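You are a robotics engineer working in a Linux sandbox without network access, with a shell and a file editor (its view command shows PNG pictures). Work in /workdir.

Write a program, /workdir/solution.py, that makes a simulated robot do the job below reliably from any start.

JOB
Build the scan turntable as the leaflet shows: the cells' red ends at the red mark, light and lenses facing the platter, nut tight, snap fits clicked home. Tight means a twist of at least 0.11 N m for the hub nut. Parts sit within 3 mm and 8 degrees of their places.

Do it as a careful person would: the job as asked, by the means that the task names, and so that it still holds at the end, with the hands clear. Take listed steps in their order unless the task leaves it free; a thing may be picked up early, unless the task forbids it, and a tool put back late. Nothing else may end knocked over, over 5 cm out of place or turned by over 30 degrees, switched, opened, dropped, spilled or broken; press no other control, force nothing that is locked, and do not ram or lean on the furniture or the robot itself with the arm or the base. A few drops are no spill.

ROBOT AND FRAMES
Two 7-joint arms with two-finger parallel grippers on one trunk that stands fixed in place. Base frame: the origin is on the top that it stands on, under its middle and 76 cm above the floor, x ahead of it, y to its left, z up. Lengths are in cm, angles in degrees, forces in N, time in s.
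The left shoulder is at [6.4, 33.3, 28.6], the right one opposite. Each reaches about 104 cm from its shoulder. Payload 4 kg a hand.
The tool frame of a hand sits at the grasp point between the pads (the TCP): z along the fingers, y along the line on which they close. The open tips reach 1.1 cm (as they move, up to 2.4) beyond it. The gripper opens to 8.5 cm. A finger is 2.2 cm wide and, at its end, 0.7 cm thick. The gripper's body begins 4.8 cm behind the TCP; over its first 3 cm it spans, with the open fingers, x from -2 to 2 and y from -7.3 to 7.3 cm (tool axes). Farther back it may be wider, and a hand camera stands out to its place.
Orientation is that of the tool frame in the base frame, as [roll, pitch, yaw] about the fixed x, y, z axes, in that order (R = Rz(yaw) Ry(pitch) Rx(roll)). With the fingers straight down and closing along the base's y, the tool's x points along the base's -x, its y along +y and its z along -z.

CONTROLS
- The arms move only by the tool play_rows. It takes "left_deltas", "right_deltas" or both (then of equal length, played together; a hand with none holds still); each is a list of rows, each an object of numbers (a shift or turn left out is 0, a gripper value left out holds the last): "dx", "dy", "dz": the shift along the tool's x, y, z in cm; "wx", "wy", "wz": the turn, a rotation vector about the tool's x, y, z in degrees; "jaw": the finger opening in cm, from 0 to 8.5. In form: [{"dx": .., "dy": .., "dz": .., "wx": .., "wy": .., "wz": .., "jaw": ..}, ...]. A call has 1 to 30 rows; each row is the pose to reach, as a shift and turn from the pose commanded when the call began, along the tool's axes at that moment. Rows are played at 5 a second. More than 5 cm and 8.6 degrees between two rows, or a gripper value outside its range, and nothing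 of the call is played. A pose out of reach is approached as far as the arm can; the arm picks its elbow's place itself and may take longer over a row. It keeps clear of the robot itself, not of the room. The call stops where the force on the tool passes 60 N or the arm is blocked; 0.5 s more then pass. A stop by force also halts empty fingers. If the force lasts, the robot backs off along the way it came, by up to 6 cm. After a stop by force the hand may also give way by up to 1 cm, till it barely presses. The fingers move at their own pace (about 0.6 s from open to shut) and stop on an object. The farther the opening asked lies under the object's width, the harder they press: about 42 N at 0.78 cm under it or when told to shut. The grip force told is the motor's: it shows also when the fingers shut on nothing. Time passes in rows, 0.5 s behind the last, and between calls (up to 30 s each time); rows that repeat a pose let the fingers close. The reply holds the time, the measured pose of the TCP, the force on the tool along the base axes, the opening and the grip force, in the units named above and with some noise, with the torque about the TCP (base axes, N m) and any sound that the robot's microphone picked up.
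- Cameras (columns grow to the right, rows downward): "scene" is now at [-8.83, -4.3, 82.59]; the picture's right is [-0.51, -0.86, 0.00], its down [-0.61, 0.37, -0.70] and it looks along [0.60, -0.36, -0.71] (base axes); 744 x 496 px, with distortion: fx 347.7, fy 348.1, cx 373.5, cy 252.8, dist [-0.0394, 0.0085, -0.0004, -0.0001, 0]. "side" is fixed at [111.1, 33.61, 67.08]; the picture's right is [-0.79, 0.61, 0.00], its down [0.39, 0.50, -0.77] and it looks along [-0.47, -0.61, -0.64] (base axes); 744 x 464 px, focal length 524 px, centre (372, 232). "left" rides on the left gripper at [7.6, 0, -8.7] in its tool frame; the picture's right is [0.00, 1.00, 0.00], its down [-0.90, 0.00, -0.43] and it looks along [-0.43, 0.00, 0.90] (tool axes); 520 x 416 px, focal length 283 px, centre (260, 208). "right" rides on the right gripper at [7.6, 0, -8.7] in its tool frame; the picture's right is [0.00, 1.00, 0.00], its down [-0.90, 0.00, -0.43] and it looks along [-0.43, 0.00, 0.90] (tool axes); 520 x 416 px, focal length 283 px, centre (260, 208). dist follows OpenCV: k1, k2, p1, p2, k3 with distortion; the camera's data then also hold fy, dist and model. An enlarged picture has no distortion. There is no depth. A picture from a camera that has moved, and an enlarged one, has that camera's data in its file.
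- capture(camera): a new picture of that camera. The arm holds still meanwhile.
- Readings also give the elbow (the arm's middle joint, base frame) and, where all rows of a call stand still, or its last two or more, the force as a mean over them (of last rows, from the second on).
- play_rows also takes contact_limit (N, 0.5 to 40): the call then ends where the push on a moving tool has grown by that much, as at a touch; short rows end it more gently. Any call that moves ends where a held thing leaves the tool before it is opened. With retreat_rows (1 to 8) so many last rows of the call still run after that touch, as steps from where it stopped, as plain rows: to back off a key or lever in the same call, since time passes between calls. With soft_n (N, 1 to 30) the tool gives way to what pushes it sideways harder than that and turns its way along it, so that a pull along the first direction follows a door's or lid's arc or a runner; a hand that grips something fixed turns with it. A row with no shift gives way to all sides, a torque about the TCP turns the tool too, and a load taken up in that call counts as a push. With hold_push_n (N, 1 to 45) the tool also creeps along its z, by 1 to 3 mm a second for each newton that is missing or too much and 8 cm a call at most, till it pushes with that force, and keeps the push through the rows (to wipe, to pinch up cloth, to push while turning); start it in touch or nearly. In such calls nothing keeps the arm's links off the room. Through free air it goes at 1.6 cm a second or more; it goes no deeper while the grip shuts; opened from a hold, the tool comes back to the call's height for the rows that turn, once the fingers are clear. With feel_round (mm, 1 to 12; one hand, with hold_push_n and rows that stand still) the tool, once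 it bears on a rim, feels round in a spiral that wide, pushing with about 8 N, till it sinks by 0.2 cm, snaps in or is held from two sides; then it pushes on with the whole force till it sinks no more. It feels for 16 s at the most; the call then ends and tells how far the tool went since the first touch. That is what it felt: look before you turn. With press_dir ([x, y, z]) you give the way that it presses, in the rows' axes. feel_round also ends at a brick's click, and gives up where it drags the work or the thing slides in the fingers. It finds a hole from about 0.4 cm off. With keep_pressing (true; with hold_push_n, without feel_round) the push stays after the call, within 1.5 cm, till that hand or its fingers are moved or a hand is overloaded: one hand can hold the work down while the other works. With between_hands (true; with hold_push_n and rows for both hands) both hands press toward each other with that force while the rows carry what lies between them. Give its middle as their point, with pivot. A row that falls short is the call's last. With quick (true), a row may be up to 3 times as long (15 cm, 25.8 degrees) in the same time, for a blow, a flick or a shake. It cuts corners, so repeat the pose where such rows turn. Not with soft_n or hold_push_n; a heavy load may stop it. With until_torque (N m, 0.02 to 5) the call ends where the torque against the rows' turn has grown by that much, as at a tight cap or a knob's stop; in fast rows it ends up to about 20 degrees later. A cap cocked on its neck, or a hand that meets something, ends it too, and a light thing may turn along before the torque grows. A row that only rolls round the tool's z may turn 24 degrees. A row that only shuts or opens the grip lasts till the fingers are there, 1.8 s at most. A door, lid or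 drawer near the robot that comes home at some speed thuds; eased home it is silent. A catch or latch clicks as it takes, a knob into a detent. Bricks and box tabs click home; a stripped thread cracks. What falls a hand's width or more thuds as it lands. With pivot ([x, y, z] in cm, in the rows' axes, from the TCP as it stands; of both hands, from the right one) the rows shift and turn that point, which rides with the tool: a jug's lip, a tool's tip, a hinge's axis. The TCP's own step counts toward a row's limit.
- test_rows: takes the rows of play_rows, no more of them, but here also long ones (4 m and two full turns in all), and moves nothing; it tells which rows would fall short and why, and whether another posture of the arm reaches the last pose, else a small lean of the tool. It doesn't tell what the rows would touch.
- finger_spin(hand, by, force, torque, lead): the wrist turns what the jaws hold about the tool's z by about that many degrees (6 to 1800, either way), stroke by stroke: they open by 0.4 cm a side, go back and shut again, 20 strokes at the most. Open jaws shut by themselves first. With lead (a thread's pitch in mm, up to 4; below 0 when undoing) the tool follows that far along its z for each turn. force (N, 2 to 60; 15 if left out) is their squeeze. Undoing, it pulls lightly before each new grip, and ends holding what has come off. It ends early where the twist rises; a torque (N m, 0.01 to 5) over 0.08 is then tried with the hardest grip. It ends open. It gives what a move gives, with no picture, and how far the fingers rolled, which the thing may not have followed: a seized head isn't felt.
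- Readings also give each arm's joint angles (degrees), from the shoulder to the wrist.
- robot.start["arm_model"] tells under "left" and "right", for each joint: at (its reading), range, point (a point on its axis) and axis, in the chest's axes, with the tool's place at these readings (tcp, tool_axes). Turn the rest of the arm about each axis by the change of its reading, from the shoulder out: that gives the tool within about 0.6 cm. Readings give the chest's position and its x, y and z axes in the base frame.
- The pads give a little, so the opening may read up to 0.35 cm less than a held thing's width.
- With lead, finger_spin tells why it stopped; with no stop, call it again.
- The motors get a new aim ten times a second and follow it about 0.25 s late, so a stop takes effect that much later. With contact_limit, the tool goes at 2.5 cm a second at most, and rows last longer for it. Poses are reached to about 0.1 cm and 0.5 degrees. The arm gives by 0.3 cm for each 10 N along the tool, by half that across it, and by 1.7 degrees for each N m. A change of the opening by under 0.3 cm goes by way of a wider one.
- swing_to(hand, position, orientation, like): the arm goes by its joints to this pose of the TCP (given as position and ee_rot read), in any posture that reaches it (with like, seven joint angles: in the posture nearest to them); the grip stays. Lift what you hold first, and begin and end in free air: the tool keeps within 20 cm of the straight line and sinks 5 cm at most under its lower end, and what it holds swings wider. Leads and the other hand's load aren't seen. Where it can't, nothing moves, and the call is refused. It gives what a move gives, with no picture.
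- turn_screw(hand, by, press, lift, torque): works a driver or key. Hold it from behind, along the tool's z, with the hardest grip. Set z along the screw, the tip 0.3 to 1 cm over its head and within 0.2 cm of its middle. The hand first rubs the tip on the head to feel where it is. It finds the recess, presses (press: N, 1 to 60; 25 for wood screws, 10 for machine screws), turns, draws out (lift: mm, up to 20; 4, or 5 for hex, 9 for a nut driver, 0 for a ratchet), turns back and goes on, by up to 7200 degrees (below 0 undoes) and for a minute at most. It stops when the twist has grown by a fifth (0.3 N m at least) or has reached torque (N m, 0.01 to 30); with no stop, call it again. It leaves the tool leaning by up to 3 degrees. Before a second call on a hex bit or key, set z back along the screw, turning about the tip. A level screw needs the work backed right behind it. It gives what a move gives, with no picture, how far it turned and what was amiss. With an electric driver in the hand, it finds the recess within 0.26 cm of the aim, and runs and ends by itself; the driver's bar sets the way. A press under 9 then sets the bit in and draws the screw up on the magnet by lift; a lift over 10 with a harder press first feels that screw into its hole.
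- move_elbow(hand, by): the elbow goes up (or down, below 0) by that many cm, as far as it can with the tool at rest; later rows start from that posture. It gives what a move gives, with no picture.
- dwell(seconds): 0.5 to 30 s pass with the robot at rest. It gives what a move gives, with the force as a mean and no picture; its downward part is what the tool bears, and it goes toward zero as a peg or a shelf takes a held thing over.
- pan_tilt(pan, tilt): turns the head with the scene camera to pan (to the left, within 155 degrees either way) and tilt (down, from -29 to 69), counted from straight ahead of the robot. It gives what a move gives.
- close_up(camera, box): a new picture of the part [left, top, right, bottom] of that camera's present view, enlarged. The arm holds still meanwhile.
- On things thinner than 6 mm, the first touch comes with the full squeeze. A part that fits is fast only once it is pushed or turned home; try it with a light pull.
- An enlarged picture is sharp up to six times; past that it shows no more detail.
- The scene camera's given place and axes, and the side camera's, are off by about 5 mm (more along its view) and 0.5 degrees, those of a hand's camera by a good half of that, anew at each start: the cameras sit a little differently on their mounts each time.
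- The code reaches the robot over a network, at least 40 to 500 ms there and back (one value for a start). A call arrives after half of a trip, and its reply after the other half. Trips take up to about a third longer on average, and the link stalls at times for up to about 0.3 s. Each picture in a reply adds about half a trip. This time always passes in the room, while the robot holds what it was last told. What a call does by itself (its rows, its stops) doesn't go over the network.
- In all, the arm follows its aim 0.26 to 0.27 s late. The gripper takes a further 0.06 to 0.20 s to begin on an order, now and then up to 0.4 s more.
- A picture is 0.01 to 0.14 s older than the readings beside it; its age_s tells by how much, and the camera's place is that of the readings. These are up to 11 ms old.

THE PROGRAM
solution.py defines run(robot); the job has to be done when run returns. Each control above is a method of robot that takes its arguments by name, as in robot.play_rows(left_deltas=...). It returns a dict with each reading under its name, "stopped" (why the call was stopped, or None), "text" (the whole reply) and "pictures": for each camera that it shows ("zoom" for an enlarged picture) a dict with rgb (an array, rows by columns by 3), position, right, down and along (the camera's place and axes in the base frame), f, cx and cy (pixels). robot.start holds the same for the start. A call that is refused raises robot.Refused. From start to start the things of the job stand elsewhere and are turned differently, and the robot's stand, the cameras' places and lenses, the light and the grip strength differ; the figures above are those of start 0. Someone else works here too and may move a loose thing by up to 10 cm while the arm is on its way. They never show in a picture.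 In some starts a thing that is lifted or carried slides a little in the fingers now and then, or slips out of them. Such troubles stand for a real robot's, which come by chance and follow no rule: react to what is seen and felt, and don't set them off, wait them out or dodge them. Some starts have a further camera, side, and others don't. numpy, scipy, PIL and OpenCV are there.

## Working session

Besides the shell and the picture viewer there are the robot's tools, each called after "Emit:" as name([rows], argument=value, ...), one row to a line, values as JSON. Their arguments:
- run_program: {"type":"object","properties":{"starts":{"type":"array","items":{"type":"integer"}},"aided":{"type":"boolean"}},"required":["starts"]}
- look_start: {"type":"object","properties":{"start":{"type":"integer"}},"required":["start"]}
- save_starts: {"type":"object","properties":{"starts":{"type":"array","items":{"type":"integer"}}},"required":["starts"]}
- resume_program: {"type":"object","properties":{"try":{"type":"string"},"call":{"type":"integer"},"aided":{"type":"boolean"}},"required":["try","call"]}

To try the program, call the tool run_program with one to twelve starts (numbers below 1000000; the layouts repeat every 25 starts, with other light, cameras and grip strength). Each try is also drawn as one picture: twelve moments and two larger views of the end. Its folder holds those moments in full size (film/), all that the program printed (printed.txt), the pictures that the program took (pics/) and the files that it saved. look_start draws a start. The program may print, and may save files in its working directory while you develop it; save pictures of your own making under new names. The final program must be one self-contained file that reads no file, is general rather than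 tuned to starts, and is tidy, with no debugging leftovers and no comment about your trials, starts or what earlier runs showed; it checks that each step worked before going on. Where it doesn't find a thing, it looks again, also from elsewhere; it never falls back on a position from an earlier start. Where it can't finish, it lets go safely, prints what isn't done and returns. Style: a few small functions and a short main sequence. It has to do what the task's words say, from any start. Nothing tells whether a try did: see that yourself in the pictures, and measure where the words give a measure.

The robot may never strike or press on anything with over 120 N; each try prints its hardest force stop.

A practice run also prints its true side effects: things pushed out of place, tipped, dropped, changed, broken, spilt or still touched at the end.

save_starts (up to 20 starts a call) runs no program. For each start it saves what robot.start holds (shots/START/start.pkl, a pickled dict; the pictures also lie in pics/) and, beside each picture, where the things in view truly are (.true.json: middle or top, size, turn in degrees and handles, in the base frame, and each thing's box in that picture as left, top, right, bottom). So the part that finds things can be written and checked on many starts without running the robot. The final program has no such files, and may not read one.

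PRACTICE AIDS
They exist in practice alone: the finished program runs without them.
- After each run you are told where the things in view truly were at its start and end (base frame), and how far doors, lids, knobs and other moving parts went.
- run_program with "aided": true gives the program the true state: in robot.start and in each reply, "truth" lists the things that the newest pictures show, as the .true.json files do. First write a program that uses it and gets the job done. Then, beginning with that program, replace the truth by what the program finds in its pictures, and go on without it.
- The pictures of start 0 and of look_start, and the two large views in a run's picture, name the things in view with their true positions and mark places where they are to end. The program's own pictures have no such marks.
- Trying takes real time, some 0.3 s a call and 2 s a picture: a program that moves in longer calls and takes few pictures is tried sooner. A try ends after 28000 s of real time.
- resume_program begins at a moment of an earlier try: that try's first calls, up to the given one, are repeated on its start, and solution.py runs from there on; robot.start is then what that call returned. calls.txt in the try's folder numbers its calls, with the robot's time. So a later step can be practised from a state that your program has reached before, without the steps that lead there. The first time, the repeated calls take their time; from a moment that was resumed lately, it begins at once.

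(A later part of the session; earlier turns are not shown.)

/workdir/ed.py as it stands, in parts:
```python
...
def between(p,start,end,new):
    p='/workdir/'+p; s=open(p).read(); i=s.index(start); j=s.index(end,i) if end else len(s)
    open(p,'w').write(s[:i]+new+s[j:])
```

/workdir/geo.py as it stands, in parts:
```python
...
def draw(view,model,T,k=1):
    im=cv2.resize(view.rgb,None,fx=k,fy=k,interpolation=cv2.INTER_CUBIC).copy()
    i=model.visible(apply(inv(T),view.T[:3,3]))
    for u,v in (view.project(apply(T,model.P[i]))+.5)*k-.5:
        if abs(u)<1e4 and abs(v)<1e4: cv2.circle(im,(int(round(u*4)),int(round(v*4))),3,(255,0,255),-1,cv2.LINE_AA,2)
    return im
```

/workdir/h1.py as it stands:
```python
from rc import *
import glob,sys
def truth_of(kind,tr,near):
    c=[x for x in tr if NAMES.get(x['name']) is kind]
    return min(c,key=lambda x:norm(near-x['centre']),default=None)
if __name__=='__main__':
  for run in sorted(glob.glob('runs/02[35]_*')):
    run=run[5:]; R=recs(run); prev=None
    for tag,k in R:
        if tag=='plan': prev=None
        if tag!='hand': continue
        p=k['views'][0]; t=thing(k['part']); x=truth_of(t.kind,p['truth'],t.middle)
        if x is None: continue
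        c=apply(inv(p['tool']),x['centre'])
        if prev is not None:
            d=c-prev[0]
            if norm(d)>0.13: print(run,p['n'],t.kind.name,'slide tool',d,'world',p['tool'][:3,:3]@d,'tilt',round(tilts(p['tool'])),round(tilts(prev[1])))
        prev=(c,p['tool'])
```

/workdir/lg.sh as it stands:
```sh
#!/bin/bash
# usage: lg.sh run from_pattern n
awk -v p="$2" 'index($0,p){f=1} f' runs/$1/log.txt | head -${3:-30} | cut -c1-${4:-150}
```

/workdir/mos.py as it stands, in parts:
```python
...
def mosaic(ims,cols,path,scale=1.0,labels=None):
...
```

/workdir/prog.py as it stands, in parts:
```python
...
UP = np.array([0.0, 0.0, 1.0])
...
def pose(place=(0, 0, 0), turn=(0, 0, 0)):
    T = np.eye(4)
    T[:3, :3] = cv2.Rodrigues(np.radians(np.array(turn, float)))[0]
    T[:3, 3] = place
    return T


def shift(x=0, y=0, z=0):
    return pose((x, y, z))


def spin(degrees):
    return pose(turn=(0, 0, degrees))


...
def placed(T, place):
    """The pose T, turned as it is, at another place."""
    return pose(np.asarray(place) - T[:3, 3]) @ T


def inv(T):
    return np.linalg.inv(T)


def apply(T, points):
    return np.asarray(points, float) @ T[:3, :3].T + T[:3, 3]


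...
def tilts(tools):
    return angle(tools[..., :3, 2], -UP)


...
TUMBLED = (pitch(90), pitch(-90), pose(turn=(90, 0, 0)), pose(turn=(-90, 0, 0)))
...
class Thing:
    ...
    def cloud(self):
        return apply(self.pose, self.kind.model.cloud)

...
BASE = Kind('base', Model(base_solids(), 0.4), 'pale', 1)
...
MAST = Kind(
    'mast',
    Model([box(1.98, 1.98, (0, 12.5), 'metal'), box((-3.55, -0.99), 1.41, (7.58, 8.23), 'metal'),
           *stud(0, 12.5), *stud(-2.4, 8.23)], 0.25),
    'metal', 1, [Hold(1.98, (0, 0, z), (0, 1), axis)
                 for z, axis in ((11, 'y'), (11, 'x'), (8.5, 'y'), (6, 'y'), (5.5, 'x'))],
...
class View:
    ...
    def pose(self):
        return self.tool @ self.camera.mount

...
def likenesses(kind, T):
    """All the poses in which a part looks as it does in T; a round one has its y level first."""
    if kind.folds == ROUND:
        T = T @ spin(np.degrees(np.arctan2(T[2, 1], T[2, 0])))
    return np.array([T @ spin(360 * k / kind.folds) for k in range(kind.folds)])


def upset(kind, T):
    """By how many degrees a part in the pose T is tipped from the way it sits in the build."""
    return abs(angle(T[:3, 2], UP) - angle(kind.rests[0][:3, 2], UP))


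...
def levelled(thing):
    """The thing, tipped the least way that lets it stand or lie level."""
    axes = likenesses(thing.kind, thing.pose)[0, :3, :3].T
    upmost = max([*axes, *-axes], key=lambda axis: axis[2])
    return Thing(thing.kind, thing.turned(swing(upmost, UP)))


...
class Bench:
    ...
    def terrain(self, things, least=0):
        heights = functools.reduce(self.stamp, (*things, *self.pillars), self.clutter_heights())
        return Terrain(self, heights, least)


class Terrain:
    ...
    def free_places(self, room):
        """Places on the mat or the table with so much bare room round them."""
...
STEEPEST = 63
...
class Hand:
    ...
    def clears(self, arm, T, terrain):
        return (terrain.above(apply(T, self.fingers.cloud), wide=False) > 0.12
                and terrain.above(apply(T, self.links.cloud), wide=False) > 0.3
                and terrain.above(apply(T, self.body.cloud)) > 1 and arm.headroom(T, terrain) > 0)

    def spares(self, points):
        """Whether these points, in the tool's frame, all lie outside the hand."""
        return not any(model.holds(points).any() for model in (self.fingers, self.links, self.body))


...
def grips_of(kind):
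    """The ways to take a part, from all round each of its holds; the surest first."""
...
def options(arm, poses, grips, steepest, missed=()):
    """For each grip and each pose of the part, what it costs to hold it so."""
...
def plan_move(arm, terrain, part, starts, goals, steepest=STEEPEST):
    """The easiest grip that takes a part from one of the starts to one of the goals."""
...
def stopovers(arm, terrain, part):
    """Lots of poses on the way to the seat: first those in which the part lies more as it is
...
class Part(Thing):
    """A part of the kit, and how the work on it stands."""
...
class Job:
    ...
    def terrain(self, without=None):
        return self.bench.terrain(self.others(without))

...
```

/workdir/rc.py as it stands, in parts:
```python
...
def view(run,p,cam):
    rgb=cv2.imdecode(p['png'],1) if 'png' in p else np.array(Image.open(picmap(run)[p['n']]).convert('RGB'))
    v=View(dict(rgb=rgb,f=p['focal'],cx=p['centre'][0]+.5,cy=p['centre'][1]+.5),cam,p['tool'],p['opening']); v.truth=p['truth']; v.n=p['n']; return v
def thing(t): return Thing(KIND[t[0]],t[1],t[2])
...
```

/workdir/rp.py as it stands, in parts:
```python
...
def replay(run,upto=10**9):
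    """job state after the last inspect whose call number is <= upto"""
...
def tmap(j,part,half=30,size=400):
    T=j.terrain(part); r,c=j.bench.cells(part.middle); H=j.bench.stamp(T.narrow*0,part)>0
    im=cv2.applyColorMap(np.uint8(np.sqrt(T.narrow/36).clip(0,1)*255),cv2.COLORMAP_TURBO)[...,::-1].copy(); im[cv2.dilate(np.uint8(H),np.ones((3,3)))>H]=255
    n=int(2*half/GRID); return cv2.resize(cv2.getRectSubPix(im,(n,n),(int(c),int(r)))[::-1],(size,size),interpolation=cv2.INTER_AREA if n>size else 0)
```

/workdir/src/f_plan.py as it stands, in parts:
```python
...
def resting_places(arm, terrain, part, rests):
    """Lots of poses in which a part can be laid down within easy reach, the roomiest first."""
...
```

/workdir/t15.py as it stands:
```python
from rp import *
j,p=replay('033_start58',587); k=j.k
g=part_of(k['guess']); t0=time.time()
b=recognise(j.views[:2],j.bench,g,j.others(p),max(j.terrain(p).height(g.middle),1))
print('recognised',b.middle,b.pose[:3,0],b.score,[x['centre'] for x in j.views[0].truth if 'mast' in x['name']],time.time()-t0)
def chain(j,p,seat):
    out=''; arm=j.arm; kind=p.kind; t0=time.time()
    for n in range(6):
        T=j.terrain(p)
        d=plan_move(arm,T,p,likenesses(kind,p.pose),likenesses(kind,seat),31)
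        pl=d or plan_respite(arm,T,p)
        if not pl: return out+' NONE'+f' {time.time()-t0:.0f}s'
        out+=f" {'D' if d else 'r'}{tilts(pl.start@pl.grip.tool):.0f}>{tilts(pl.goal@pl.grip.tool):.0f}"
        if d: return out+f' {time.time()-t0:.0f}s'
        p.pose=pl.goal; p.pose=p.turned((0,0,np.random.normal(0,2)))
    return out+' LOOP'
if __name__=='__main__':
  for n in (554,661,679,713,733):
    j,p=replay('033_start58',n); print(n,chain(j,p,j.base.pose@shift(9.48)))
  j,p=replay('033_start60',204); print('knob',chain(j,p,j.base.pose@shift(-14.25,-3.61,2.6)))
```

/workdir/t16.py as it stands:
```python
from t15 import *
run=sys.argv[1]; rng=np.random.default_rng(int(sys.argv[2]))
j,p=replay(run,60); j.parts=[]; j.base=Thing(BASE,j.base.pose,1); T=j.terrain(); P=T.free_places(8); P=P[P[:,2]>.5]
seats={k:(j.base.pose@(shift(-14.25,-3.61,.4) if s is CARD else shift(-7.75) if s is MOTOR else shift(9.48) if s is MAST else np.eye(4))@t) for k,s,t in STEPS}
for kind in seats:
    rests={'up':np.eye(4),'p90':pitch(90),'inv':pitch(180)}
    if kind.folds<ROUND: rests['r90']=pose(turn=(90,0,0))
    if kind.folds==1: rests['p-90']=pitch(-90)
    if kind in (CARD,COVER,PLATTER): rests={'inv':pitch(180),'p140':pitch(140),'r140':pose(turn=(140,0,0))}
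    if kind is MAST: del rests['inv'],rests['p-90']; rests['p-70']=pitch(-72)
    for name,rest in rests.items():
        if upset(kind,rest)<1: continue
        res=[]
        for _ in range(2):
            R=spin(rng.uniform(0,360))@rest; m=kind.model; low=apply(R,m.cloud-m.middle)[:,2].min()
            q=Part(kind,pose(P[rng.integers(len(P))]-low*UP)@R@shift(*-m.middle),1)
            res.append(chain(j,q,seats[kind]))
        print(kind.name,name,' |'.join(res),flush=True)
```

```bash
cd /workdir && sed -i 's/^for kind in seats:/for kind in list(seats)[9:]:/' t16.py && (timeout 570 python t16.py 033_start52 1 > o1.txt 2>&1 &  timeout 570 python t16.py 033_start56 2 > o2.txt 2>&1; wait); paste -d'#' o1.txt <(cut -d' ' -f3- o2.txt) | cut -c1-200 | tail -n +2
```

```text
nut p90  r30>60 D0>0 0s | r0>0 D60>30 1s# D60>30 0s | D61>30 0s
nut inv  r40>50 r0>0 D60>30 2s | r60>30 r0>0 D60>30 1s# r60>30 r40>50 D0>0 1s | r40>50 r30>60 D0>0 1s
stage p90  r33>60 D0>0 0s | r31>60 D0>0 0s# D60>30 0s | D60>30 0s
stage inv  r60>30 r0>0 D60>30 1s | r60>30 r47>60 D0>0 1s# r60>30 r47>60 D0>0 1s | r30>60 D61>30 1s
mast p90  r40>50 D0>0 8s | r0>0 r40>50 D0>0 2s# r0>0 r50>40 D0>0 3s | r30>60 D0>0 0s
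mast r90  r0>0 r40>50 D0>0 2s | NONE 23s# r30>60 D0>0 0s | r0>0 r50>40 D0>0 2s
mast p-70  D52>20 0s | r18>0 r40>50 D0>0 2s# r18>0 r40>50 D0>0 2s | r12>60 D0>0 0s
light p90  r0>0 r40>50 D0>0 3s | r30>60 D0>0 1s# r0>0 D60>30 2s | r0>0 D60>30 2s
light inv  r30>60 D60>30 3s | r30>60 D60>30 2s# r0>0 r60>30 r0>0 D60>30 11s | r60>30 r0>0 D60>30 6s
light r90  r0>0 D60>30 2s | D60>30 0s# r40>50 D0>0 1s | r50>40 D0>0 1s
light p-90  r10>10 D60>30 2s | r10>10 D60>30 2s# r0>0 D60>30 2s | r40>50 D0>0 1s
camera head p90  r30>60 D0>0 1s | r20>20 D60>30 2s#p90  r30>60 D0>0 1s | r30>60 D0>0 0s
camera head inv  r30>60 r30>60 D0>0 4s | r40>50 r40>50 D0>0 2s#inv  r0>0 r60>30 r50>40 D0>0 9s | r30>60 r30>60 D0>0 2s
camera head r90  r60>30 D0>0 14s | r40>50 D0>0 1s#r90  r30>60 D0>0 1s | r40>50 D0>0 0s
camera head p-90  r0>0 r30>60 D0>0 2s | r50>40 D0>0 0s#p-90  D60>30 0s | r40>50 D0>0 0s
```

```bash
cd /workdir && cat > t17.py <<'E'
from rp import *
import collections
rng=np.random.default_rng(1)
j,p=replay('033_start52',60); j.parts=[]; j.base=Thing(BASE,j.base.pose,1); T=j.terrain(); P=T.free_places(8); P=P[P[:,2]>.5]
for _ in range(12): a=rng.uniform(0,360); k=rng.integers(len(P))
R=spin(a)@pose(turn=(90,0,0)); m=MAST.model; low=apply(R,m.cloud-m.middle)[:,2].min()
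q=Part(MAST,pose(P[k]-low*UP)@R@shift(*-m.middle),1); arm=j.arm
print(q.middle,apply(inv(j.base.pose),q.middle),q.pose[:3,2],arm.shoulder)
S=likenesses(MAST,q.pose); G=grips_of(MAST); tk=options(arm,S,G,STEEPEST); C=collections.Counter()
for i,g in enumerate(G):
    if np.isfinite(tk[i].min()):
        tool=S[0]@g.tool; h=g.taking
        C[(g.hold.point[2],g.hold.axis,round(float(tilts(tool))),h.spares(apply(inv(g.tool),m.cloud[::2])),h.clears(arm,tool,T))]+=1
print({k:v for k,v in C.items() if k[3] and k[4]})
for n,goals in enumerate(stopovers(arm,T,q)): print(n,len(goals),goals[0][:3,3],goals[0][:3,2],bool(plan_move(arm,T,q,S,goals)))
E
python t17.py
```

```text
[ 77.42 -12.34   1.89] [ 24.   -10.    -0.21] [0.57 0.82 0.  ] [  6.01 -33.    28.56]
{(11, 'x', 20, True, np.True_): 20, (5.5, 'x', 10, True, np.True_): 24, (5.5, 'x', 20, True, np.True_): 20, (11, 'x', 30, True, np.True_): 12, (11, 'x', 40, True, np.True_): 10, (11, 'x', 50, True, np.True_): 4, (5.5, 'x', 30, True, np.True_): 16, (5.5, 'x', 40, True, np.True_): 6, (5.5, 'x', 50, True, np.True_): 6}
0 72 [65.97 -5.28  0.9 ] [0. 0. 1.] False
1 72 [ 68.82 -25.08   0.9 ] [0. 0. 1.] False
2 72 [ 68.82 -25.08   0.9 ] [0. 0. 1.] False
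3 1 [73.61 -0.11  1.89] [-0.09 -1.    0.  ] False
4 1 [73.61 -0.11  1.89] [-0.09 -1.    0.  ] False
5 1 [73.61 -0.11  1.89] [-0.09 -1.    0.  ] False
6 1 [ 31.68 -48.51   1.89] [ 0.82 -0.57  0.  ] False
7 1 [ 31.68 -48.51   1.89] [ 0.82 -0.57  0.  ] False
8 1 [ 31.68 -48.51   1.89] [ 0.82 -0.57  0.  ] False
9 1 [ 36.23 -44.25   1.89] [ 0.94 -0.34  0.  ] False
10 1 [ 36.23 -44.25   1.89] [ 0.94 -0.34  0.  ] False
11 1 [ 36.23 -44.25   1.89] [ 0.94 -0.34  0.  ] False
```

```bash
cd /workdir && python - <<'E'
from ed import *
between('src/f_plan.py','def stopovers','def plan_respite','''def stopovers(arm, terrain, part):
    """Lots of poses on the way to the seat: those in which the part lies more as it is needed,
    then those from which it can be righted next, and last any in which it lies as it does now."""
    kind = part.kind
    better = [kind.rests[0]] + [rest for rest in TUMBLED
                                if 45 < upset(kind, rest) < upset(kind, part.pose) - 45]
    same = [placed(likenesses(kind, levelled(part).pose)[0], (0, 0, 0))]
    righted, shifted = (list(resting_places(arm, terrain, part, rests)) for rests in (better, same))
    yield from righted
    for starts in shifted:
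        if onward := righted and plan_move(arm, terrain, part, starts, np.vstack(righted)):
            yield likenesses(kind, onward.start)
    yield from shifted


''')
E
python build.py; python lint.py; python t15.py | tail -6; sed -i 's/^for kind in list(seats)\[9:\]:/for kind in list(seats)[9:12]:/' t16.py; timeout 500 python t16.py 033_start52 1 | tail -7
```

```text
1914 lines
BIG match 29
554  r40>50 D0>0 1s
661  r0>0 D60>30 3s
679  r0>0 D60>30 3s
713  r0>0 D60>30 3s
733  r0>0 D60>30 3s
knob  r0>0 D60>30 2s
nut p90  r30>60 D0>0 0s | r0>0 D60>30 2s
nut inv  r40>50 r0>0 D60>30 3s | r60>30 r0>0 D60>30 1s
stage p90  r33>60 D0>0 0s | r31>60 D0>0 0s
stage inv  r60>30 r47>60 D0>0 1s | r60>30 r41>60 D0>0 1s
mast p90  r40>50 D0>0 9s | r0>0 r40>50 D0>0 4s
mast r90  r0>0 r40>50 D0>0 4s | r10>10 r0>0 r40>50 D0>0 11s
mast p-70  D52>20 0s | r18>0 r40>50 D0>0 4s
```

Emit:
run_program(starts=[83,67,85,86,63,64,65,94,73,74], aided=true)

```text
start 83: the program ran to its end; ended at 1471 s after 674 calls; force stops 0; side effects: none; picture: runs/034_start83/film.png
truly, at the start (base frame, cm): control card middle [81.0, 15.4, 2.6], turned -77.0 degrees; support roller middle [60.8, 43.9, 2.1], turned 135.0 degrees; support roller middle [56.6, 48.1, 2.1], turned 135.0 degrees; support roller middle [52.3, 52.3, 2.1], turned 135.0 degrees; thrust bush middle [59.8, 51.9, 1.2], turned 54.0 degrees; dotted platter middle [25.8, 54.8, 2.0], turned 135.0 degrees; gear motor middle [76.7, 9.3, 2.4], turned -137.0 degrees; drive wheel middle [81.3, 31.0, 1.4], turned -112.0 degrees; battery cell middle [68.3, 38.6, 1.9], turned 135.0 degrees; battery cell middle [64.7, 35.0, 1.9], turned 135.0 degrees; battery cover middle [60.2, 23.3, 2.2], turned -45.0 degrees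; speed knob middle [48.4, 19.2, 1.8], turned 93.0 degrees; hub nut middle [42.3, 57.6, 1.9], turned -175.0 degrees; prop stage middle [35.1, 62.4, 2.6], turned 161.0 degrees; camera mast middle [8.9, 73.2, 1.0], turned 29.0 degrees; fill light middle [18.2, 76.8, 1.0], turned -114.0 degrees
truly, at the end (base frame, cm): control card middle [56.1, 31.8, 4.2], turned -44.0 degrees; support roller middle [40.0, 42.7, 3.3], turned -45.0 degrees; support roller middle [48.2, 40.5, 3.3], turned 15.0 degrees; support roller middle [42.3, 34.7, 3.3], turned 75.0 degrees; thrust bush middle [43.5, 39.3, 3.9], turned 29.0 degrees; dotted platter middle [43.5, 39.3, 5.5], turned 95.0 degrees; gear motor middle [49.0, 33.8, 3.6], turned -45.0 degrees; drive wheel middle [49.0, 33.8, 4.9], turned 10.0 degrees; battery cell middle [50.7, 26.4, 3.1], turned 135.0 degrees; battery cell middle [53.0, 28.7, 3.1], turned 135.0 degrees; battery cover middle [53.5, 29.2, 5.0], turned 135.0 degrees; speed knob middle [56.1, 31.8, 5.6], turned 77.0 degrees; hub nut middle [43.5, 39.3, 7.7], turned 159.0 degrees; prop stage middle [43.5, 39.3, 7.6], turned 122.0 degrees; camera mast middle [37.7, 45.1, 8.8], turned 135.0 degrees; fill light middle [38.6, 44.2, 11.3], turned 136.0 degrees
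mast: it slipped out of the fingers
The turntable is built.

start 67: the program ran to its end; ended at 1586 s after 720 calls; force stops 0; side effects: none; picture: runs/034_start67/film.png
truly, at the start (base frame, cm): control card middle [32.4, -33.9, 2.6], turned 161.0 degrees; support roller middle [58.0, -39.6, 2.1], turned 45.0 degrees; support roller middle [62.2, -35.4, 2.1], turned 45.0 degrees; support roller middle [66.5, -31.1, 2.1], turned 45.0 degrees; thrust bush middle [39.9, -21.1, 1.4], turned 166.0 degrees; dotted platter middle [68.9, -4.6, 2.0], turned 45.0 degrees; gear motor middle [38.0, -38.5, 2.4], turned -108.0 degrees; drive wheel middle [61.8, -41.7, 1.8], turned 54.0 degrees; battery cell middle [52.7, -47.1, 1.9], turned 45.0 degrees; battery cell middle [49.2, -43.5, 1.9], turned 45.0 degrees; battery cover middle [24.9, -45.8, 2.2], turned 140.0 degrees; speed knob middle [50.0, -53.1, 1.8], turned -48.0 degrees; hub nut middle [68.9, -24.3, 1.9], turned -43.0 degrees; prop stage middle [82.1, -14.7, 2.6], turned -111.0 degrees; camera mast middle [84.6, 14.4, 1.0], turned -35.0 degrees; fill light middle [83.7, -6.7, 1.9], turned -109.0 degrees
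truly, at the end (base frame, cm): control card middle [45.9, -34.9, 4.2], turned -134.0 degrees; support roller middle [54.7, -26.9, 3.3], turned -75.0 degrees; support roller middle [48.7, -21.0, 3.3], turned 165.0 degrees; support roller middle [56.8, -18.9, 3.3], turned 45.0 degrees; thrust bush middle [53.5, -22.2, 3.9], turned -168.0 degrees; dotted platter middle [53.5, -22.3, 5.5], turned 35.0 degrees; gear motor middle [47.9, -27.8, 3.6], turned -135.0 degrees; drive wheel middle [47.9, -27.8, 4.9], turned 69.0 degrees; battery cell middle [40.5, -29.5, 3.1], turned 45.0 degrees; battery cell middle [42.8, -31.7, 3.1], turned 45.0 degrees; battery cover middle [43.4, -32.3, 5.0], turned 45.0 degrees; speed knob middle [45.9, -34.9, 5.6], turned -25.0 degrees; hub nut middle [53.4, -22.3, 7.7], turned -34.0 degrees; prop stage middle [53.5, -22.3, 7.6], turned -107.0 degrees; camera mast middle [59.2, -16.5, 8.8], turned 45.0 degrees; fill light middle [58.3, -17.4, 11.3], turned 45.0 degrees
The turntable is built.

start 85: the program ran to its end; ended at 2119 s after 949 calls; force stops 0; side effects: none; picture: runs/034_start85/film.png
truly, at the start (base frame, cm): control card middle [31.6, -60.7, 2.6], turned 135.0 degrees; support roller middle [58.0, -39.6, 2.1], turned 45.0 degrees; support roller middle [62.2, -35.4, 2.1], turned 45.0 degrees; support roller middle [66.5, -31.1, 2.1], turned 45.0 degrees; thrust bush middle [47.0, -6.0, 0.5], turned -140.0 degrees; dotted platter middle [70.1, -4.5, 2.0], turned 152.0 degrees; gear motor middle [32.9, -34.1, 2.4], turned 8.0 degrees; drive wheel middle [32.4, -49.1, 1.8], turned 40.0 degrees; battery cell middle [61.0, -42.4, 1.6], turned 62.0 degrees; battery cell middle [49.2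, -43.5, 1.9], turned 45.0 degrees; battery cover middle [21.9, -41.9, 2.2], turned -174.0 degrees; speed knob middle [23.9, -61.0, 1.1], turned 129.0 degrees; hub nut middle [74.0, -23.5, 1.9], turned 19.0 degrees; prop stage middle [81.2, -12.7, 2.6], turned -91.0 degrees; camera mast middle [78.4, 4.9, 7.6], turned -126.0 degrees; fill light middle [85.0, 9.9, 1.0], turned 164.0 degrees
truly, at the end (base frame, cm): control card middle [45.8, -34.8, 4.2], turned -135.0 degrees; support roller middle [48.7, -21.0, 3.3], turned 165.0 degrees; support roller middle [54.7, -26.9, 3.3], turned -75.0 degrees; support roller middle [56.9, -18.9, 3.3], turned 45.0 degrees; thrust bush middle [53.4, -22.3, 3.9], turned -105.0 degrees; dotted platter middle [53.5, -22.3, 5.5], turned 136.0 degrees; gear motor middle [47.9, -27.7, 3.6], turned 45.0 degrees; drive wheel middle [47.9, -27.7, 4.9], turned 75.0 degrees; battery cell middle [40.5, -29.5, 3.1], turned 45.0 degrees; battery cell middle [42.8, -31.7, 3.1], turned 45.0 degrees; battery cover middle [43.3, -32.3, 5.0], turned 45.0 degrees; speed knob middle [45.8, -34.8, 5.6], turned 105.0 degrees; hub nut middle [53.4, -22.3, 7.7], turned 35.0 degrees; prop stage middle [53.5, -22.3, 7.6], turned -97.0 degrees; camera mast middle [59.2, -16.5, 8.8], turned 45.0 degrees; fill light middle [58.3, -17.4, 11.3], turned 46.0 degrees
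bush: it slipped out of the fingers
platter: it is no longer where it was
light: it slipped out of the fingers
The turntable is built.

start 86: the program ran to its end; ended at 2810 s after 1011 calls; force stops 0; side effects: none; picture: runs/034_start86/film.png
truly, at the start (base frame, cm): control card middle [45.4, -51.3, 2.6], turned 90.0 degrees; support roller middle [58.0, -39.6, 2.1], turned 45.0 degrees; support roller middle [62.2, -35.4, 2.1], turned 45.0 degrees; support roller middle [66.5, -31.1, 2.1], turned 45.0 degrees; thrust bush middle [52.4, 4.2, 0.5], turned -119.0 degrees; dotted platter middle [69.4, -8.2, 2.0], turned 39.0 degrees; gear motor middle [32.2, -25.6, 2.1], turned 86.0 degrees; drive wheel middle [60.2, -43.4, 1.8], turned 125.0 degrees; battery cell middle [52.7, -47.1, 1.9], turned 45.0 degrees; battery cell middle [49.2, -43.5, 1.9], turned 45.0 degrees; battery cover middle [22.9, -45.0, 2.2], turned 80.0 degrees; speed knob middle [57.3, -32.0, 1.8], turned -150.0 degrees; hub nut middle [68.7, -22.2, 1.9], turned 57.0 degrees; prop stage middle [82.3, -19.0, 2.6], turned -22.0 degrees; camera mast middle [50.7, -3.7, 6.7], turned -102.0 degrees; fill light middle [84.1, 2.4, 1.9], turned -21.0 degrees
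truly, at the end (base frame, cm): control card middle [45.9, -34.9, 4.2], turned -135.0 degrees; support roller middle [54.7, -26.9, 3.3], turned -75.0 degrees; support roller middle [48.6, -21.0, 3.3], turned 165.0 degrees; support roller middle [56.8, -18.8, 3.3], turned 45.0 degrees; thrust bush middle [53.4, -22.3, 3.9], turned -142.0 degrees; dotted platter middle [53.4, -22.2, 5.5], turned 27.0 degrees; gear motor middle [47.9, -27.7, 3.6], turned 45.0 degrees; drive wheel middle [47.9, -27.7, 4.9], turned 146.0 degrees; battery cell middle [40.5, -29.4, 3.1], turned 45.0 degrees; battery cell middle [42.8, -31.7, 3.1], turned 45.0 degrees; battery cover middle [43.3, -32.3, 5.0], turned 45.0 degrees; speed knob middle [45.9, -34.9, 5.6], turned -140.0 degrees; hub nut middle [53.4, -22.2, 7.7], turned 63.0 degrees; prop stage middle [53.4, -22.2, 7.6], turned -15.0 degrees; camera mast middle [59.2, -16.5, 8.8], turned 45.0 degrees; fill light middle [49.2, 10.4, 1.0], turned 45.0 degrees
light: there is no way to take hold of it
light: there is no way to see the place
light: there is no way to take hold of it
light: there is no way to take hold of it
light: there is no way to take hold of it
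light: there is no way to take hold of it
light: there is no way to take hold of it
light: there is no way to take hold of it
DEV TIMEOUT

start 63: the program ran to its end; ended at 1440 s after 686 calls; force stops 0; side effects: none; picture: runs/034_start63/film.png
truly, at the start (base frame, cm): control card middle [31.4, -54.3, 2.6], turned 110.0 degrees; support roller middle [58.0, -39.6, 2.1], turned 45.0 degrees; support roller middle [62.2, -35.4, 2.1], turned 45.0 degrees; support roller middle [66.5, -31.1, 2.1], turned 45.0 degrees; thrust bush middle [68.4, -23.8, 1.4], turned -15.0 degrees; dotted platter middle [68.9, -4.6, 2.0], turned 45.0 degrees; gear motor middle [25.9, -32.5, 2.1], turned 59.0 degrees; drive wheel middle [51.8, -38.3, 1.8], turned 169.0 degrees; battery cell middle [59.3, -44.0, 1.6], turned -131.0 degrees; battery cell middle [49.2, -43.5, 1.9], turned 45.0 degrees; battery cover middle [20.5, -43.6, 2.2], turned 113.0 degrees; speed knob middle [33.3, -34.4, 1.8], turned -150.0 degrees; hub nut middle [73.7, -19.0, 1.9], turned -139.0 degrees; prop stage middle [95.7, 1.3, 1.7], turned 1.0 degrees; camera mast middle [55.5, 1.7, 6.7], turned -89.0 degrees; fill light middle [83.5, 0.5, 1.9], turned -33.0 degrees
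truly, at the end (base frame, cm): control card middle [45.9, -34.9, 4.2], turned -135.0 degrees; support roller middle [54.7, -27.0, 3.3], turned -75.0 degrees; support roller middle [56.9, -18.9, 3.3], turned 44.0 degrees; support roller middle [48.8, -21.0, 3.3], turned 165.0 degrees; thrust bush middle [53.5, -22.3, 3.9], turned -14.0 degrees; dotted platter middle [53.4, -22.2, 5.5], turned 26.0 degrees; gear motor middle [47.9, -27.8, 3.6], turned 45.0 degrees; drive wheel middle [47.9, -27.8, 4.9], turned 176.0 degrees; battery cell middle [40.5, -29.5, 3.1], turned 45.0 degrees; battery cell middle [42.8, -31.7, 3.1], turned 45.0 degrees; battery cover middle [43.3, -32.3, 5.0], turned 45.0 degrees; speed knob middle [45.9, -34.9, 5.6], turned -148.0 degrees; hub nut middle [53.4, -22.3, 7.7], turned -141.0 degrees; prop stage middle [53.4, -22.2, 7.6], turned 69.0 degrees; camera mast middle [59.2, -16.5, 8.8], turned 45.0 degrees; fill light middle [58.3, -17.4, 11.3], turned 45.0 degrees
The turntable is built.

start 64: the program ran to its end; ended at 1386 s after 655 calls; force stops 0; side effects: none; picture: runs/034_start64/film.png
truly, at the start (base frame, cm): control card middle [40.6, -60.1, 2.6], turned -120.0 degrees; support roller middle [58.0, -39.6, 2.1], turned 45.0 degrees; support roller middle [62.2, -35.4, 2.1], turned 45.0 degrees; support roller middle [66.5, -31.1, 2.1], turned 45.0 degrees; thrust bush middle [60.9, -29.5, 1.4], turned 45.0 degrees; dotted platter middle [65.4, -2.6, 2.0], turned -4.0 degrees; gear motor middle [23.7, -52.2, 2.4], turned 82.0 degrees; drive wheel middle [33.1, -24.2, 0.9], turned -173.0 degrees; battery cell middle [49.0, -52.2, 1.6], turned 103.0 degrees; battery cell middle [39.0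, -46.5, 1.6], turned -165.0 degrees; battery cover middle [25.4, -37.8, 2.2], turned 89.0 degrees; speed knob middle [28.6, -66.1, 0.9], turned 21.0 degrees; hub nut middle [73.7, -18.1, 1.9], turned 119.0 degrees; prop stage middle [94.8, -3.9, 2.2], turned -94.0 degrees; camera mast middle [86.3, 13.2, 6.7], turned 21.0 degrees; fill light middle [82.0, -1.5, 1.9], turned 45.0 degrees
truly, at the end (base frame, cm): control card middle [45.8, -34.8, 4.2], turned 45.0 degrees; support roller middle [54.6, -26.8, 3.3], turned -76.0 degrees; support roller middle [48.7, -21.0, 3.3], turned 165.0 degrees; support roller middle [56.8, -18.8, 3.3], turned 46.0 degrees; thrust bush middle [53.4, -22.3, 3.9], turned 57.0 degrees; dotted platter middle [53.5, -22.2, 5.5], turned -14.0 degrees; gear motor middle [47.9, -27.8, 3.6], turned -135.0 degrees; drive wheel middle [47.9, -27.8, 4.9], turned -129.0 degrees; battery cell middle [40.5, -29.5, 3.1], turned 45.0 degrees; battery cell middle [42.8, -31.7, 3.1], turned 45.0 degrees; battery cover middle [43.4, -32.3, 5.0], turned 45.0 degrees; speed knob middle [45.8, -34.8, 5.6], turned 127.0 degrees; hub nut middle [53.4, -22.3, 7.7], turned 112.0 degrees; prop stage middle [53.5, -22.2, 7.6], turned 13.0 degrees; camera mast middle [59.2, -16.5, 8.8], turned 45.0 degrees; fill light middle [58.3, -17.4, 11.3], turned 46.0 degrees
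The turntable is built.

start 65: the program ran to its end; ended at 1599 s after 758 calls; force stops 0; side effects: none; picture: runs/034_start65/film.png
truly, at the start (base frame, cm): control card middle [35.9, -41.0, 2.6], turned -68.0 degrees; support roller middle [58.0, -39.6, 2.1], turned 45.0 degrees; support roller middle [62.2, -35.4, 2.1], turned 45.0 degrees; support roller middle [66.5, -31.1, 2.1], turned 45.0 degrees; thrust bush middle [54.5, -1.1, 0.5], turned -58.0 degrees; dotted platter middle [68.9, -4.6, 2.0], turned 45.0 degrees; gear motor middle [29.2, -45.5, 2.4], turned 160.0 degrees; drive wheel middle [28.6, -35.9, 1.8], turned -51.0 degrees; battery cell middle [56.0, -44.5, 1.6], turned 124.0 degrees; battery cell middle [48.6, -41.1, 1.6], turned -135.0 degrees; battery cover middle [32.9, -58.6, 2.2], turned -167.0 degrees; speed knob middle [42.7, -44.1, 1.8], turned 159.0 degrees; hub nut middle [73.1, -17.3, 1.9], turned 32.0 degrees; prop stage middle [82.3, -19.0, 2.6], turned 143.0 degrees; camera mast middle [80.8, 5.0, 7.6], turned 106.0 degrees; fill light middle [95.3, 1.4, 1.0], turned 174.0 degrees
truly, at the end (base frame, cm): control card middle [45.8, -34.9, 4.2], turned 45.0 degrees; support roller middle [54.6, -27.0, 3.3], turned -75.0 degrees; support roller middle [48.7, -21.1, 3.3], turned 165.0 degrees; support roller middle [56.8, -19.0, 3.3], turned 45.0 degrees; thrust bush middle [53.4, -22.4, 3.9], turned -36.0 degrees; dotted platter middle [53.5, -22.3, 5.5], turned 35.0 degrees; gear motor middle [47.9, -27.8, 3.6], turned -135.0 degrees; drive wheel middle [47.9, -27.8, 4.9], turned -32.0 degrees; battery cell middle [40.5, -29.5, 3.1], turned 45.0 degrees; battery cell middle [42.8,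 -31.7, 3.1], turned 45.0 degrees; battery cover middle [43.3, -32.3, 5.0], turned 45.0 degrees; speed knob middle [45.8, -34.9, 5.6], turned 173.0 degrees; hub nut middle [53.4, -22.3, 7.7], turned 40.0 degrees; prop stage middle [53.5, -22.3, 7.6], turned 146.0 degrees; camera mast middle [59.2, -16.5, 8.8], turned 45.0 degrees; fill light middle [58.3, -17.4, 11.3], turned 45.0 degrees
cell: it slipped out of the fingers
cell: the fingers did not get hold of it
The turntable is built.

start 94: the program ran to its end; ended at 1489 s after 691 calls; force stops 0; side effects: none; picture: runs/034_start94/film.png
truly, at the start (base frame, cm): control card middle [22.3, -48.5, 2.6], turned 65.0 degrees; support roller middle [58.0, -39.6, 2.1], turned 45.0 degrees; support roller middle [62.2, -35.4, 2.1], turned 45.0 degrees; support roller middle [66.5, -31.1, 2.1], turned 45.0 degrees; thrust bush middle [74.6, -28.8, 1.4], turned -58.0 degrees; dotted platter middle [68.0, -2.8, 2.0], turned -108.0 degrees; gear motor middle [29.8, -58.6, 2.4], turned -1.0 degrees; drive wheel middle [24.0, -37.1, 1.8], turned 92.0 degrees; battery cell middle [55.1, -41.4, 1.6], turned 135.0 degrees; battery cell middle [49.2, -43.5, 1.9], turned 45.0 degrees; battery cover middle [29.7, -45.3, 2.2], turned 45.0 degrees; speed knob middle [31.0, -36.2, 1.8], turned -41.0 degrees; hub nut middle [78.0, -23.1, 1.9], turned 13.0 degrees; prop stage middle [91.9, -11.0, 2.6], turned -11.0 degrees; camera mast middle [71.9, -18.2, 7.6], turned 2.0 degrees; fill light middle [91.2, 2.7, 1.0], turned 127.0 degrees
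truly, at the end (base frame, cm): control card middle [46.0, -34.8, 4.2], turned 45.0 degrees; support roller middle [54.7, -26.8, 3.3], turned -75.0 degrees; support roller middle [56.8, -18.8, 3.3], turned 45.0 degrees; support roller middle [48.9, -21.0, 3.3], turned 165.0 degrees; thrust bush middle [53.5, -22.2, 3.9], turned -55.0 degrees; dotted platter middle [53.5, -22.2, 5.5], turned -119.0 degrees; gear motor middle [47.9, -27.7, 3.6], turned 45.0 degrees; drive wheel middle [47.9, -27.7, 4.9], turned 114.0 degrees; battery cell middle [42.8, -31.7, 3.1], turned 45.0 degrees; battery cell middle [40.6, -29.4, 3.1], turned 45.0 degrees; battery cover middle [43.4, -32.3, 5.0], turned 45.0 degrees; speed knob middle [46.0, -34.8, 5.6], turned -25.0 degrees; hub nut middle [53.4, -22.2, 7.7], turned 126.0 degrees; prop stage middle [53.5, -22.2, 7.6], turned 25.0 degrees; camera mast middle [59.2, -16.5, 8.8], turned 45.0 degrees; fill light middle [58.3, -17.3, 11.3], turned 45.0 degrees
The turntable is built.

start 73: the program ran to its end; ended at 1593 s after 663 calls; force stops 0; side effects: none; picture: runs/034_start73/film.png
truly, at the start (base frame, cm): control card middle [19.2, -59.8, 2.6], turned 58.0 degrees; support roller middle [50.9, -39.6, 2.1], turned 45.0 degrees; support roller middle [55.2, -35.4, 2.1], turned 45.0 degrees; support roller middle [59.4, -31.2, 2.1], turned 45.0 degrees; thrust bush middle [48.2, -4.3, 1.2], turned -164.0 degrees; dotted platter middle [61.9, -4.6, 2.0], turned 45.0 degrees; gear motor middle [39.3, -55.2, 2.4], turned 40.0 degrees; drive wheel middle [55.3, -42.8, 1.4], turned -32.0 degrees; battery cell middle [45.6, -47.1, 1.9], turned 45.0 degrees; battery cell middle [42.1, -43.5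, 1.9], turned 45.0 degrees; battery cover middle [23.1, -38.3, 2.2], turned 125.0 degrees; speed knob middle [31.8, -22.1, 1.8], turned -159.0 degrees; hub nut middle [70.4, -23.8, 1.9], turned 126.0 degrees; prop stage middle [65.8, -19.5, 2.6], turned -1.0 degrees; camera mast middle [76.3, 9.5, 6.7], turned -54.0 degrees; fill light middle [87.9, -3.5, 1.0], turned 175.0 degrees
truly, at the end (base frame, cm): control card middle [38.8, -34.9, 4.2], turned -135.0 degrees; support roller middle [47.6, -27.0, 3.3], turned -75.0 degrees; support roller middle [41.8, -21.1, 3.3], turned 165.0 degrees; support roller middle [49.7, -19.0, 3.3], turned 45.0 degrees; thrust bush middle [46.4, -22.3, 3.9], turned -114.0 degrees; dotted platter middle [46.4, -22.3, 5.5], turned 38.0 degrees; gear motor middle [40.8, -27.7, 3.6], turned 45.0 degrees; drive wheel middle [40.8, -27.7, 4.9], turned 22.0 degrees; battery cell middle [33.5, -29.4, 3.1], turned 45.0 degrees; battery cell middle [35.7, -31.7, 3.1], turned 45.0 degrees; battery cover middle [36.3, -32.3, 5.0], turned 45.0 degrees; speed knob middle [38.8, -34.9, 5.6], turned -155.0 degrees; hub nut middle [46.3, -22.3, 7.7], turned 130.0 degrees; prop stage middle [46.4, -22.3, 7.6], turned 2.0 degrees; camera mast middle [52.2, -16.5, 8.8], turned 45.0 degrees; fill light middle [51.3, -17.4, 11.3], turned 46.0 degrees
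cover: it is no longer where it was
The turntable is built.

start 74: the program ran to its end; ended at 2415 s after 969 calls; force stops 0; side effects: none; picture: runs/034_start74/film.png
truly, at the start (base frame, cm): control card middle [28.4, -62.1, 2.6], turned 105.0 degrees; support roller middle [58.0, -39.6, 2.1], turned 45.0 degrees; support roller middle [62.2, -35.4, 2.1], turned 45.0 degrees; support roller middle [66.5, -31.1, 2.1], turned 45.0 degrees; thrust bush middle [83.2, -21.9, 1.1], turned 75.0 degrees; dotted platter middle [68.9, -4.6, 2.0], turned 45.0 degrees; gear motor middle [37.9, -51.9, 2.4], turned -44.0 degrees; drive wheel middle [27.8, -34.7, 1.8], turned 27.0 degrees; battery cell middle [49.4, -51.3, 1.6], turned -103.0 degrees; battery cell middle [49.2, -43.5, 1.9], turned 45.0 degrees; battery cover middle [22.8, -43.4, 2.2], turned -114.0 degrees; speed knob middle [34.9, -67.2, 1.8], turned 12.0 degrees; hub nut middle [73.8, -18.8, 1.9], turned 80.0 degrees; prop stage middle [51.8, -1.2, 1.7], turned -41.0 degrees; camera mast middle [53.2, 7.8, 6.7], turned 1.0 degrees; fill light middle [88.7, -1.9, 1.9], turned -178.0 degrees
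truly, at the end (base frame, cm): control card middle [46.0, -34.9, 4.2], turned -135.0 degrees; support roller middle [54.7, -27.0, 3.3], turned -75.0 degrees; support roller middle [48.7, -21.0, 3.3], turned -14.0 degrees; support roller middle [56.8, -18.8, 3.3], turned 45.0 degrees; thrust bush middle [53.4, -22.2, 3.9], turned 151.0 degrees; dotted platter middle [53.4, -22.3, 5.5], turned 38.0 degrees; gear motor middle [47.9, -27.7, 3.6], turned 45.0 degrees; drive wheel middle [47.9, -27.7, 4.9], turned 81.0 degrees; battery cell middle [42.8, -31.7, 3.1], turned 45.0 degrees; battery cell middle [40.5, -29.5, 3.1], turned 45.0 degrees; battery cover middle [43.3, -32.3, 5.0], turned 45.0 degrees; speed knob middle [46.0, -34.9, 5.6], turned 59.0 degrees; hub nut middle [53.4, -22.3, 7.7], turned 82.0 degrees; prop stage middle [53.4, -22.3, 7.6], turned -63.0 degrees; camera mast middle [53.2, 7.9, 6.7], turned 0.0 degrees; fill light middle [88.7, -1.9, 1.9], turned -178.0 degrees
mast: there is no way to take hold of it
mast: there is no way to take hold of it
mast: the fingers did not get hold of it
mast: it is no longer where it was
mast: there is no way to take hold of it
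mast: there is no way to take hold of it
mast: the fingers did not get hold of it
mast: there is no way to take hold of it
mast: there is no way to take hold of it
mast: there is no way to take hold of it
mast: there is no way to take hold of it
mast: the fingers did not get hold of it
mast: there is no way to take hold of it
mast: the fingers did not get hold of it
Stopped, as the mast could not be fitted.
Not fitted: mast, light, camera head
```

```bash
cd /workdir; ./lg.sh 034_start86 "== light" 40 210; sed -n 2p runs/034_start86/log.txt; echo; ./lg.sh 034_start74 "== mast" 26 210; sed -n 2p runs/034_start74/log.txt
```

```text
[546 1372s] == light
[552 1387s]   inspect light at [39.13 -4.21 -0.14] upset 3.7 score 0.63 err [ 0.   -0.01  0.06] moved 0.10
[552 1387s]   grip w 1.87 open 3.2 cost 15 tilt 40->40 goal [19.95 26.05 -2.11] tool [-0.05 -0.66  2.76]
[561 1407s]   in hand: seen-held [-0.06  0.06 -0.03] [ 0.14 -0.17  0.17] score 0.77  [-0.02  0.01 -0.04]
[561 1407s]   picked opening 1.94 q [  13.   79.   -0.   28.  -39.   53. -104.]
[565 1416s]   in hand: seen-held [-0.07  0.06 -0.04] [ 0.14 -0.12  0.18] score 0.55  [-0.03  0.02 -0.04]
[575 1435s]   inspect NOT SEEN
[576 1442s]       play_rows right hand out of reach, approached as far as the arm can: row 2 (row 2: the arm would meet the other arm; sho
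[577 1442s]   whereabouts 1 ['light at [19.93 25.65 -0.83] upset 18.0 score 0.45 err [ 0.22 -0.41  0.27]', 'light at [-2.62 25.4  -0.52] upset 16.2 score 0.40 err [-15.57 -16.5    0.59]', 'light at [-6.57 25.09
[583 1456s]   inspect light at [20.01 26.   -1.06] upset 2.6 score 0.43 err [ 0.03 -0.1   0.05] moved 0.73
[597 1484s]   inspect light at [-3.65 25.06  9.44] upset 10.4 score 0.48 err [-16.06 -17.47  10.54] moved 9.99
[605 1499s]   inspect NOT SEEN
[615 1528s]   base moved [-0.03 -0.02] [0.04] 0.67
[615 1528s]   inspect NOT SEEN
[621 1545s]   base moved [-0.01 -0.  ] [-0.09] 0.67
[621 1545s]   inspect NOT SEEN
[621 1545s]   SETBACK in move there is no way to take hold of it
[625 1586s]   base moved [0.05 0.06] [0.01] 0.75
[631 1599s]   inspect NOT SEEN
[633 1609s]   whereabouts 1 ['light at [-2.77 29.26 -0.67] upset 16.0 score 0.33 err [-18.41 -13.83   0.44]', 'light at [-12.2   28.84  -0.31] upset 23.1 score 0.33 err [-24.8  -20.78   0.79]', 'light at [ 0.41
[633 1609s]   SETBACK in inspect there is no way to see the place
[635 1616s]   whereabouts 1 ['light at [ 4.06 33.4  -1.04] upset 16.5 score 0.34 err [-16.49  -6.07   0.07]', 'light at [ 2.4  30.47 -0.43] upset 17.5 score 0.30 err [-15.6   -9.32   0.67]', 'light at [-15.59  
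[635 1616s]   SETBACK in inspect there is no way to see the place
[639 1628s]   base moved [ 0.01 -0.01] [0.17] 0.74
[639 1628s]   whereabouts 0 []
[639 1628s]   whereabouts 0 []
[670 1695s]   whereabouts 12 ['light at [20.05 25.82 -0.75] upset 13.5 score 0.36 err [ 0.11 -0.18  0.36]', 'light at [ 0.96 26.04 -0.59] upset 23.2 score 0.34 err [-13.54 -13.54   0.52]', 'light at [ 5.66 26.9
[683 1740s]   inspect light at [20.07 25.94 -1.1 ] upset 0.0 score 0.42 err [ 0.03 -0.09  0.01] moved 0.40
[694 1764s]   inspect NOT SEEN
[708 1801s]   inspect light at [ 5.82 26.67 -0.08] upset 33.1 score 0.42 err [-10.55  -9.66   1.03] moved 0.77
[716 1825s]   base moved [ 0.01 -0.01] [-0.05] 0.64
[716 1825s]   inspect light at [-4.21 -3.37  3.01] upset 109.1 score 0.44 err [  3.63 -37.97   4.12] moved 2.49
[722 1846s]   base moved [-0.02 -0.02] [0.09] 0.64
[722 1846s]   inspect NOT SEEN
[722 1846s]   reviewed; fitted 15
[728 1864s]   base moved [-0.03 -0.04] [-0.32] 0.66
[728 1864s]   inspect NOT SEEN
[732 1878s]   whereabouts 1 ['light at [-18.45 -22.16  -0.46] upset 27.7 score 0.31 err [  6.75 -61.41   0.63]', 'light at [-11.84 -22.02  -0.39] upset 24.4 score 0.27 err [ 11.33 -56.66   0.71]', 'light at [  
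[740 1897s]   inspect NOT SEEN
[747 1916s]   inspect NOT SEEN
[58 144s] loose card(-26,-15)0.51 cell(-18,-12)0.60 cell(-18,-17)0.60 cover(-38,6)0.76 knob(-4,-10)0.64 motor(-17,13)0.60 wheel(-10,-20)0.67 bush(18,19)0.68 roller(3,-16)0.62 roller(-3,-15)0.62 roller(-9,-16)0.60 platter(21,-1)0.80 nut(11,-11)0.68 stage(23,-18)0.89 mast(11,15)0.68 light(39,-4)0.68 head(44,-11)0.54

[468 1051s] == mast
[476 1068s]   inspect mast at [ 9.06 25.55 -1.12] upset 89.8 score 0.48 err [-11.49  -5.62  -5.72] moved 0.78
[476 1068s]   SETBACK in move there is no way to take hold of it
[480 1104s]   base moved [0.02 0.01] [-0.16] 0.76
[486 1115s]   inspect mast at [ 6.63 25.46 -0.39] upset 90.0 score 0.44 err [-13.08  -7.35  -4.99] moved 11.12
[486 1115s]   reviewed; fitted 14
[492 1132s]   inspect mast at [ 6.62 25.53 -0.68] upset 90.0 score 0.50 err [-13.13  -7.31  -5.28] moved 0.30
[492 1132s]   SETBACK in move there is no way to take hold of it
[496 1167s]   base moved [0.01 0.01] [0.11] 0.75
[502 1177s]   inspect mast at [ 6.84 27.99  9.83] upset 90.0 score 0.49 err [-14.77  -5.43   5.23] moved 10.81
[502 1177s]   reviewed; fitted 14
[508 1190s]   inspect mast at [ 6.26 28.58  4.73] upset 90.0 score 0.55 err [-15.59  -5.42   0.13] moved 4.18
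[508 1190s]   grip w 1.98 open 3.3 cost 30 tilt 24->0 goal [-32.82   4.11   2.35] tool [ 2.42  0.   11.  ]
[513 1226s]   release empty: opening 0.0 z 10.22
[515 1228s]   SETBACK in grasp the fingers did not get hold of it
[519 1239s]   base moved [-0.03 -0.02] [-0.02] 0.74
[521 1244s]   whereabouts 1 ['mast at [ 6.3  29.08 -0.05] upset 89.1 score 0.42 err [-15.91  -5.07  -4.65]', 'mast at [ 5.13 27.36 -0.59] upset 89.4 score 0.41 err [-15.52  -7.12  -5.19]', 'mast at [ 8.03 27.11
[527 1257s]   inspect mast at [ 6.3  31.16  2.2 ] upset 78.2 score 0.42 err [-17.39  -3.59  -2.4 ] moved 4.06
[527 1257s]   SETBACK in inspect there is no way to see the place
[527 1257s]   whereabouts 0 []
[527 1257s]   whereabouts 0 []
[564 1324s]   whereabouts 12 ['mast at [  3.92 -19.08   0.21] upset 87.5 score 0.27 err [ 16.49 -40.78  -4.39]', 'mast at [ -0.74 -19.26  -0.45] upset 79.3 score 0.27 err [ 13.32 -44.21  -5.05]']
[574 1362s]   inspect NOT SEEN
[586 1387s]   inspect NOT SEEN
[638 1477s]   whereabouts 19 ['mast at [-39.18 -20.68   2.49] upset 93.7 score 0.40 err [-12.83 -72.41  -2.11]', 'mast at [ 8.95 25.42 -0.95] upset 91.7 score 0.30 err [-11.45  -5.78  -5.55]', 'mast at [-28.01 
[645 1508s]   inspect NOT SEEN
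[58 124s] loose card(-46,-11)0.60 cell(-23,-18)0.64 cell(-18,-12)0.62 cover(-37,7)0.76 knob(-45,-19)0.67 motor(-32,-10)0.82 wheel(-27,9)0.71 bush(21,-21)0.73 roller(3,-16)0.62 roller(-3,-16)0.62 roller(-9,-15)0.59 platter(23,1)0.79 nut(17,-12)0.72 stage(14,16)0.66 mast(8,26)0.32 light(39,-11)0.82 head(42,-2)0.62
```

```bash
cd /workdir && python - <<'E'
from rp import *
j,p=replay('034_start86',552)
ims=[tmap(j,p,45,520)]
R=j.R; cam=j.arm.camera
for tag,k in R:
    if tag=='inspect' and 565<k['views'][0]['n']<600:
        V=[view('034_start86',q,cam) for q in k['views']]
        print(V[0].n,k['ok'],[round(float(tilts(v.pose))) for v in V])
        ims+=[draw(v,[thing(k['part'])]) if i else v.rgb for i,v in enumerate(V)]
mosaic(ims[:8],4,'tmp.png',scale=.75)
E
```

```text
571 False [45, 39]
579 True [45, 39]
592 True [26, 17]
```

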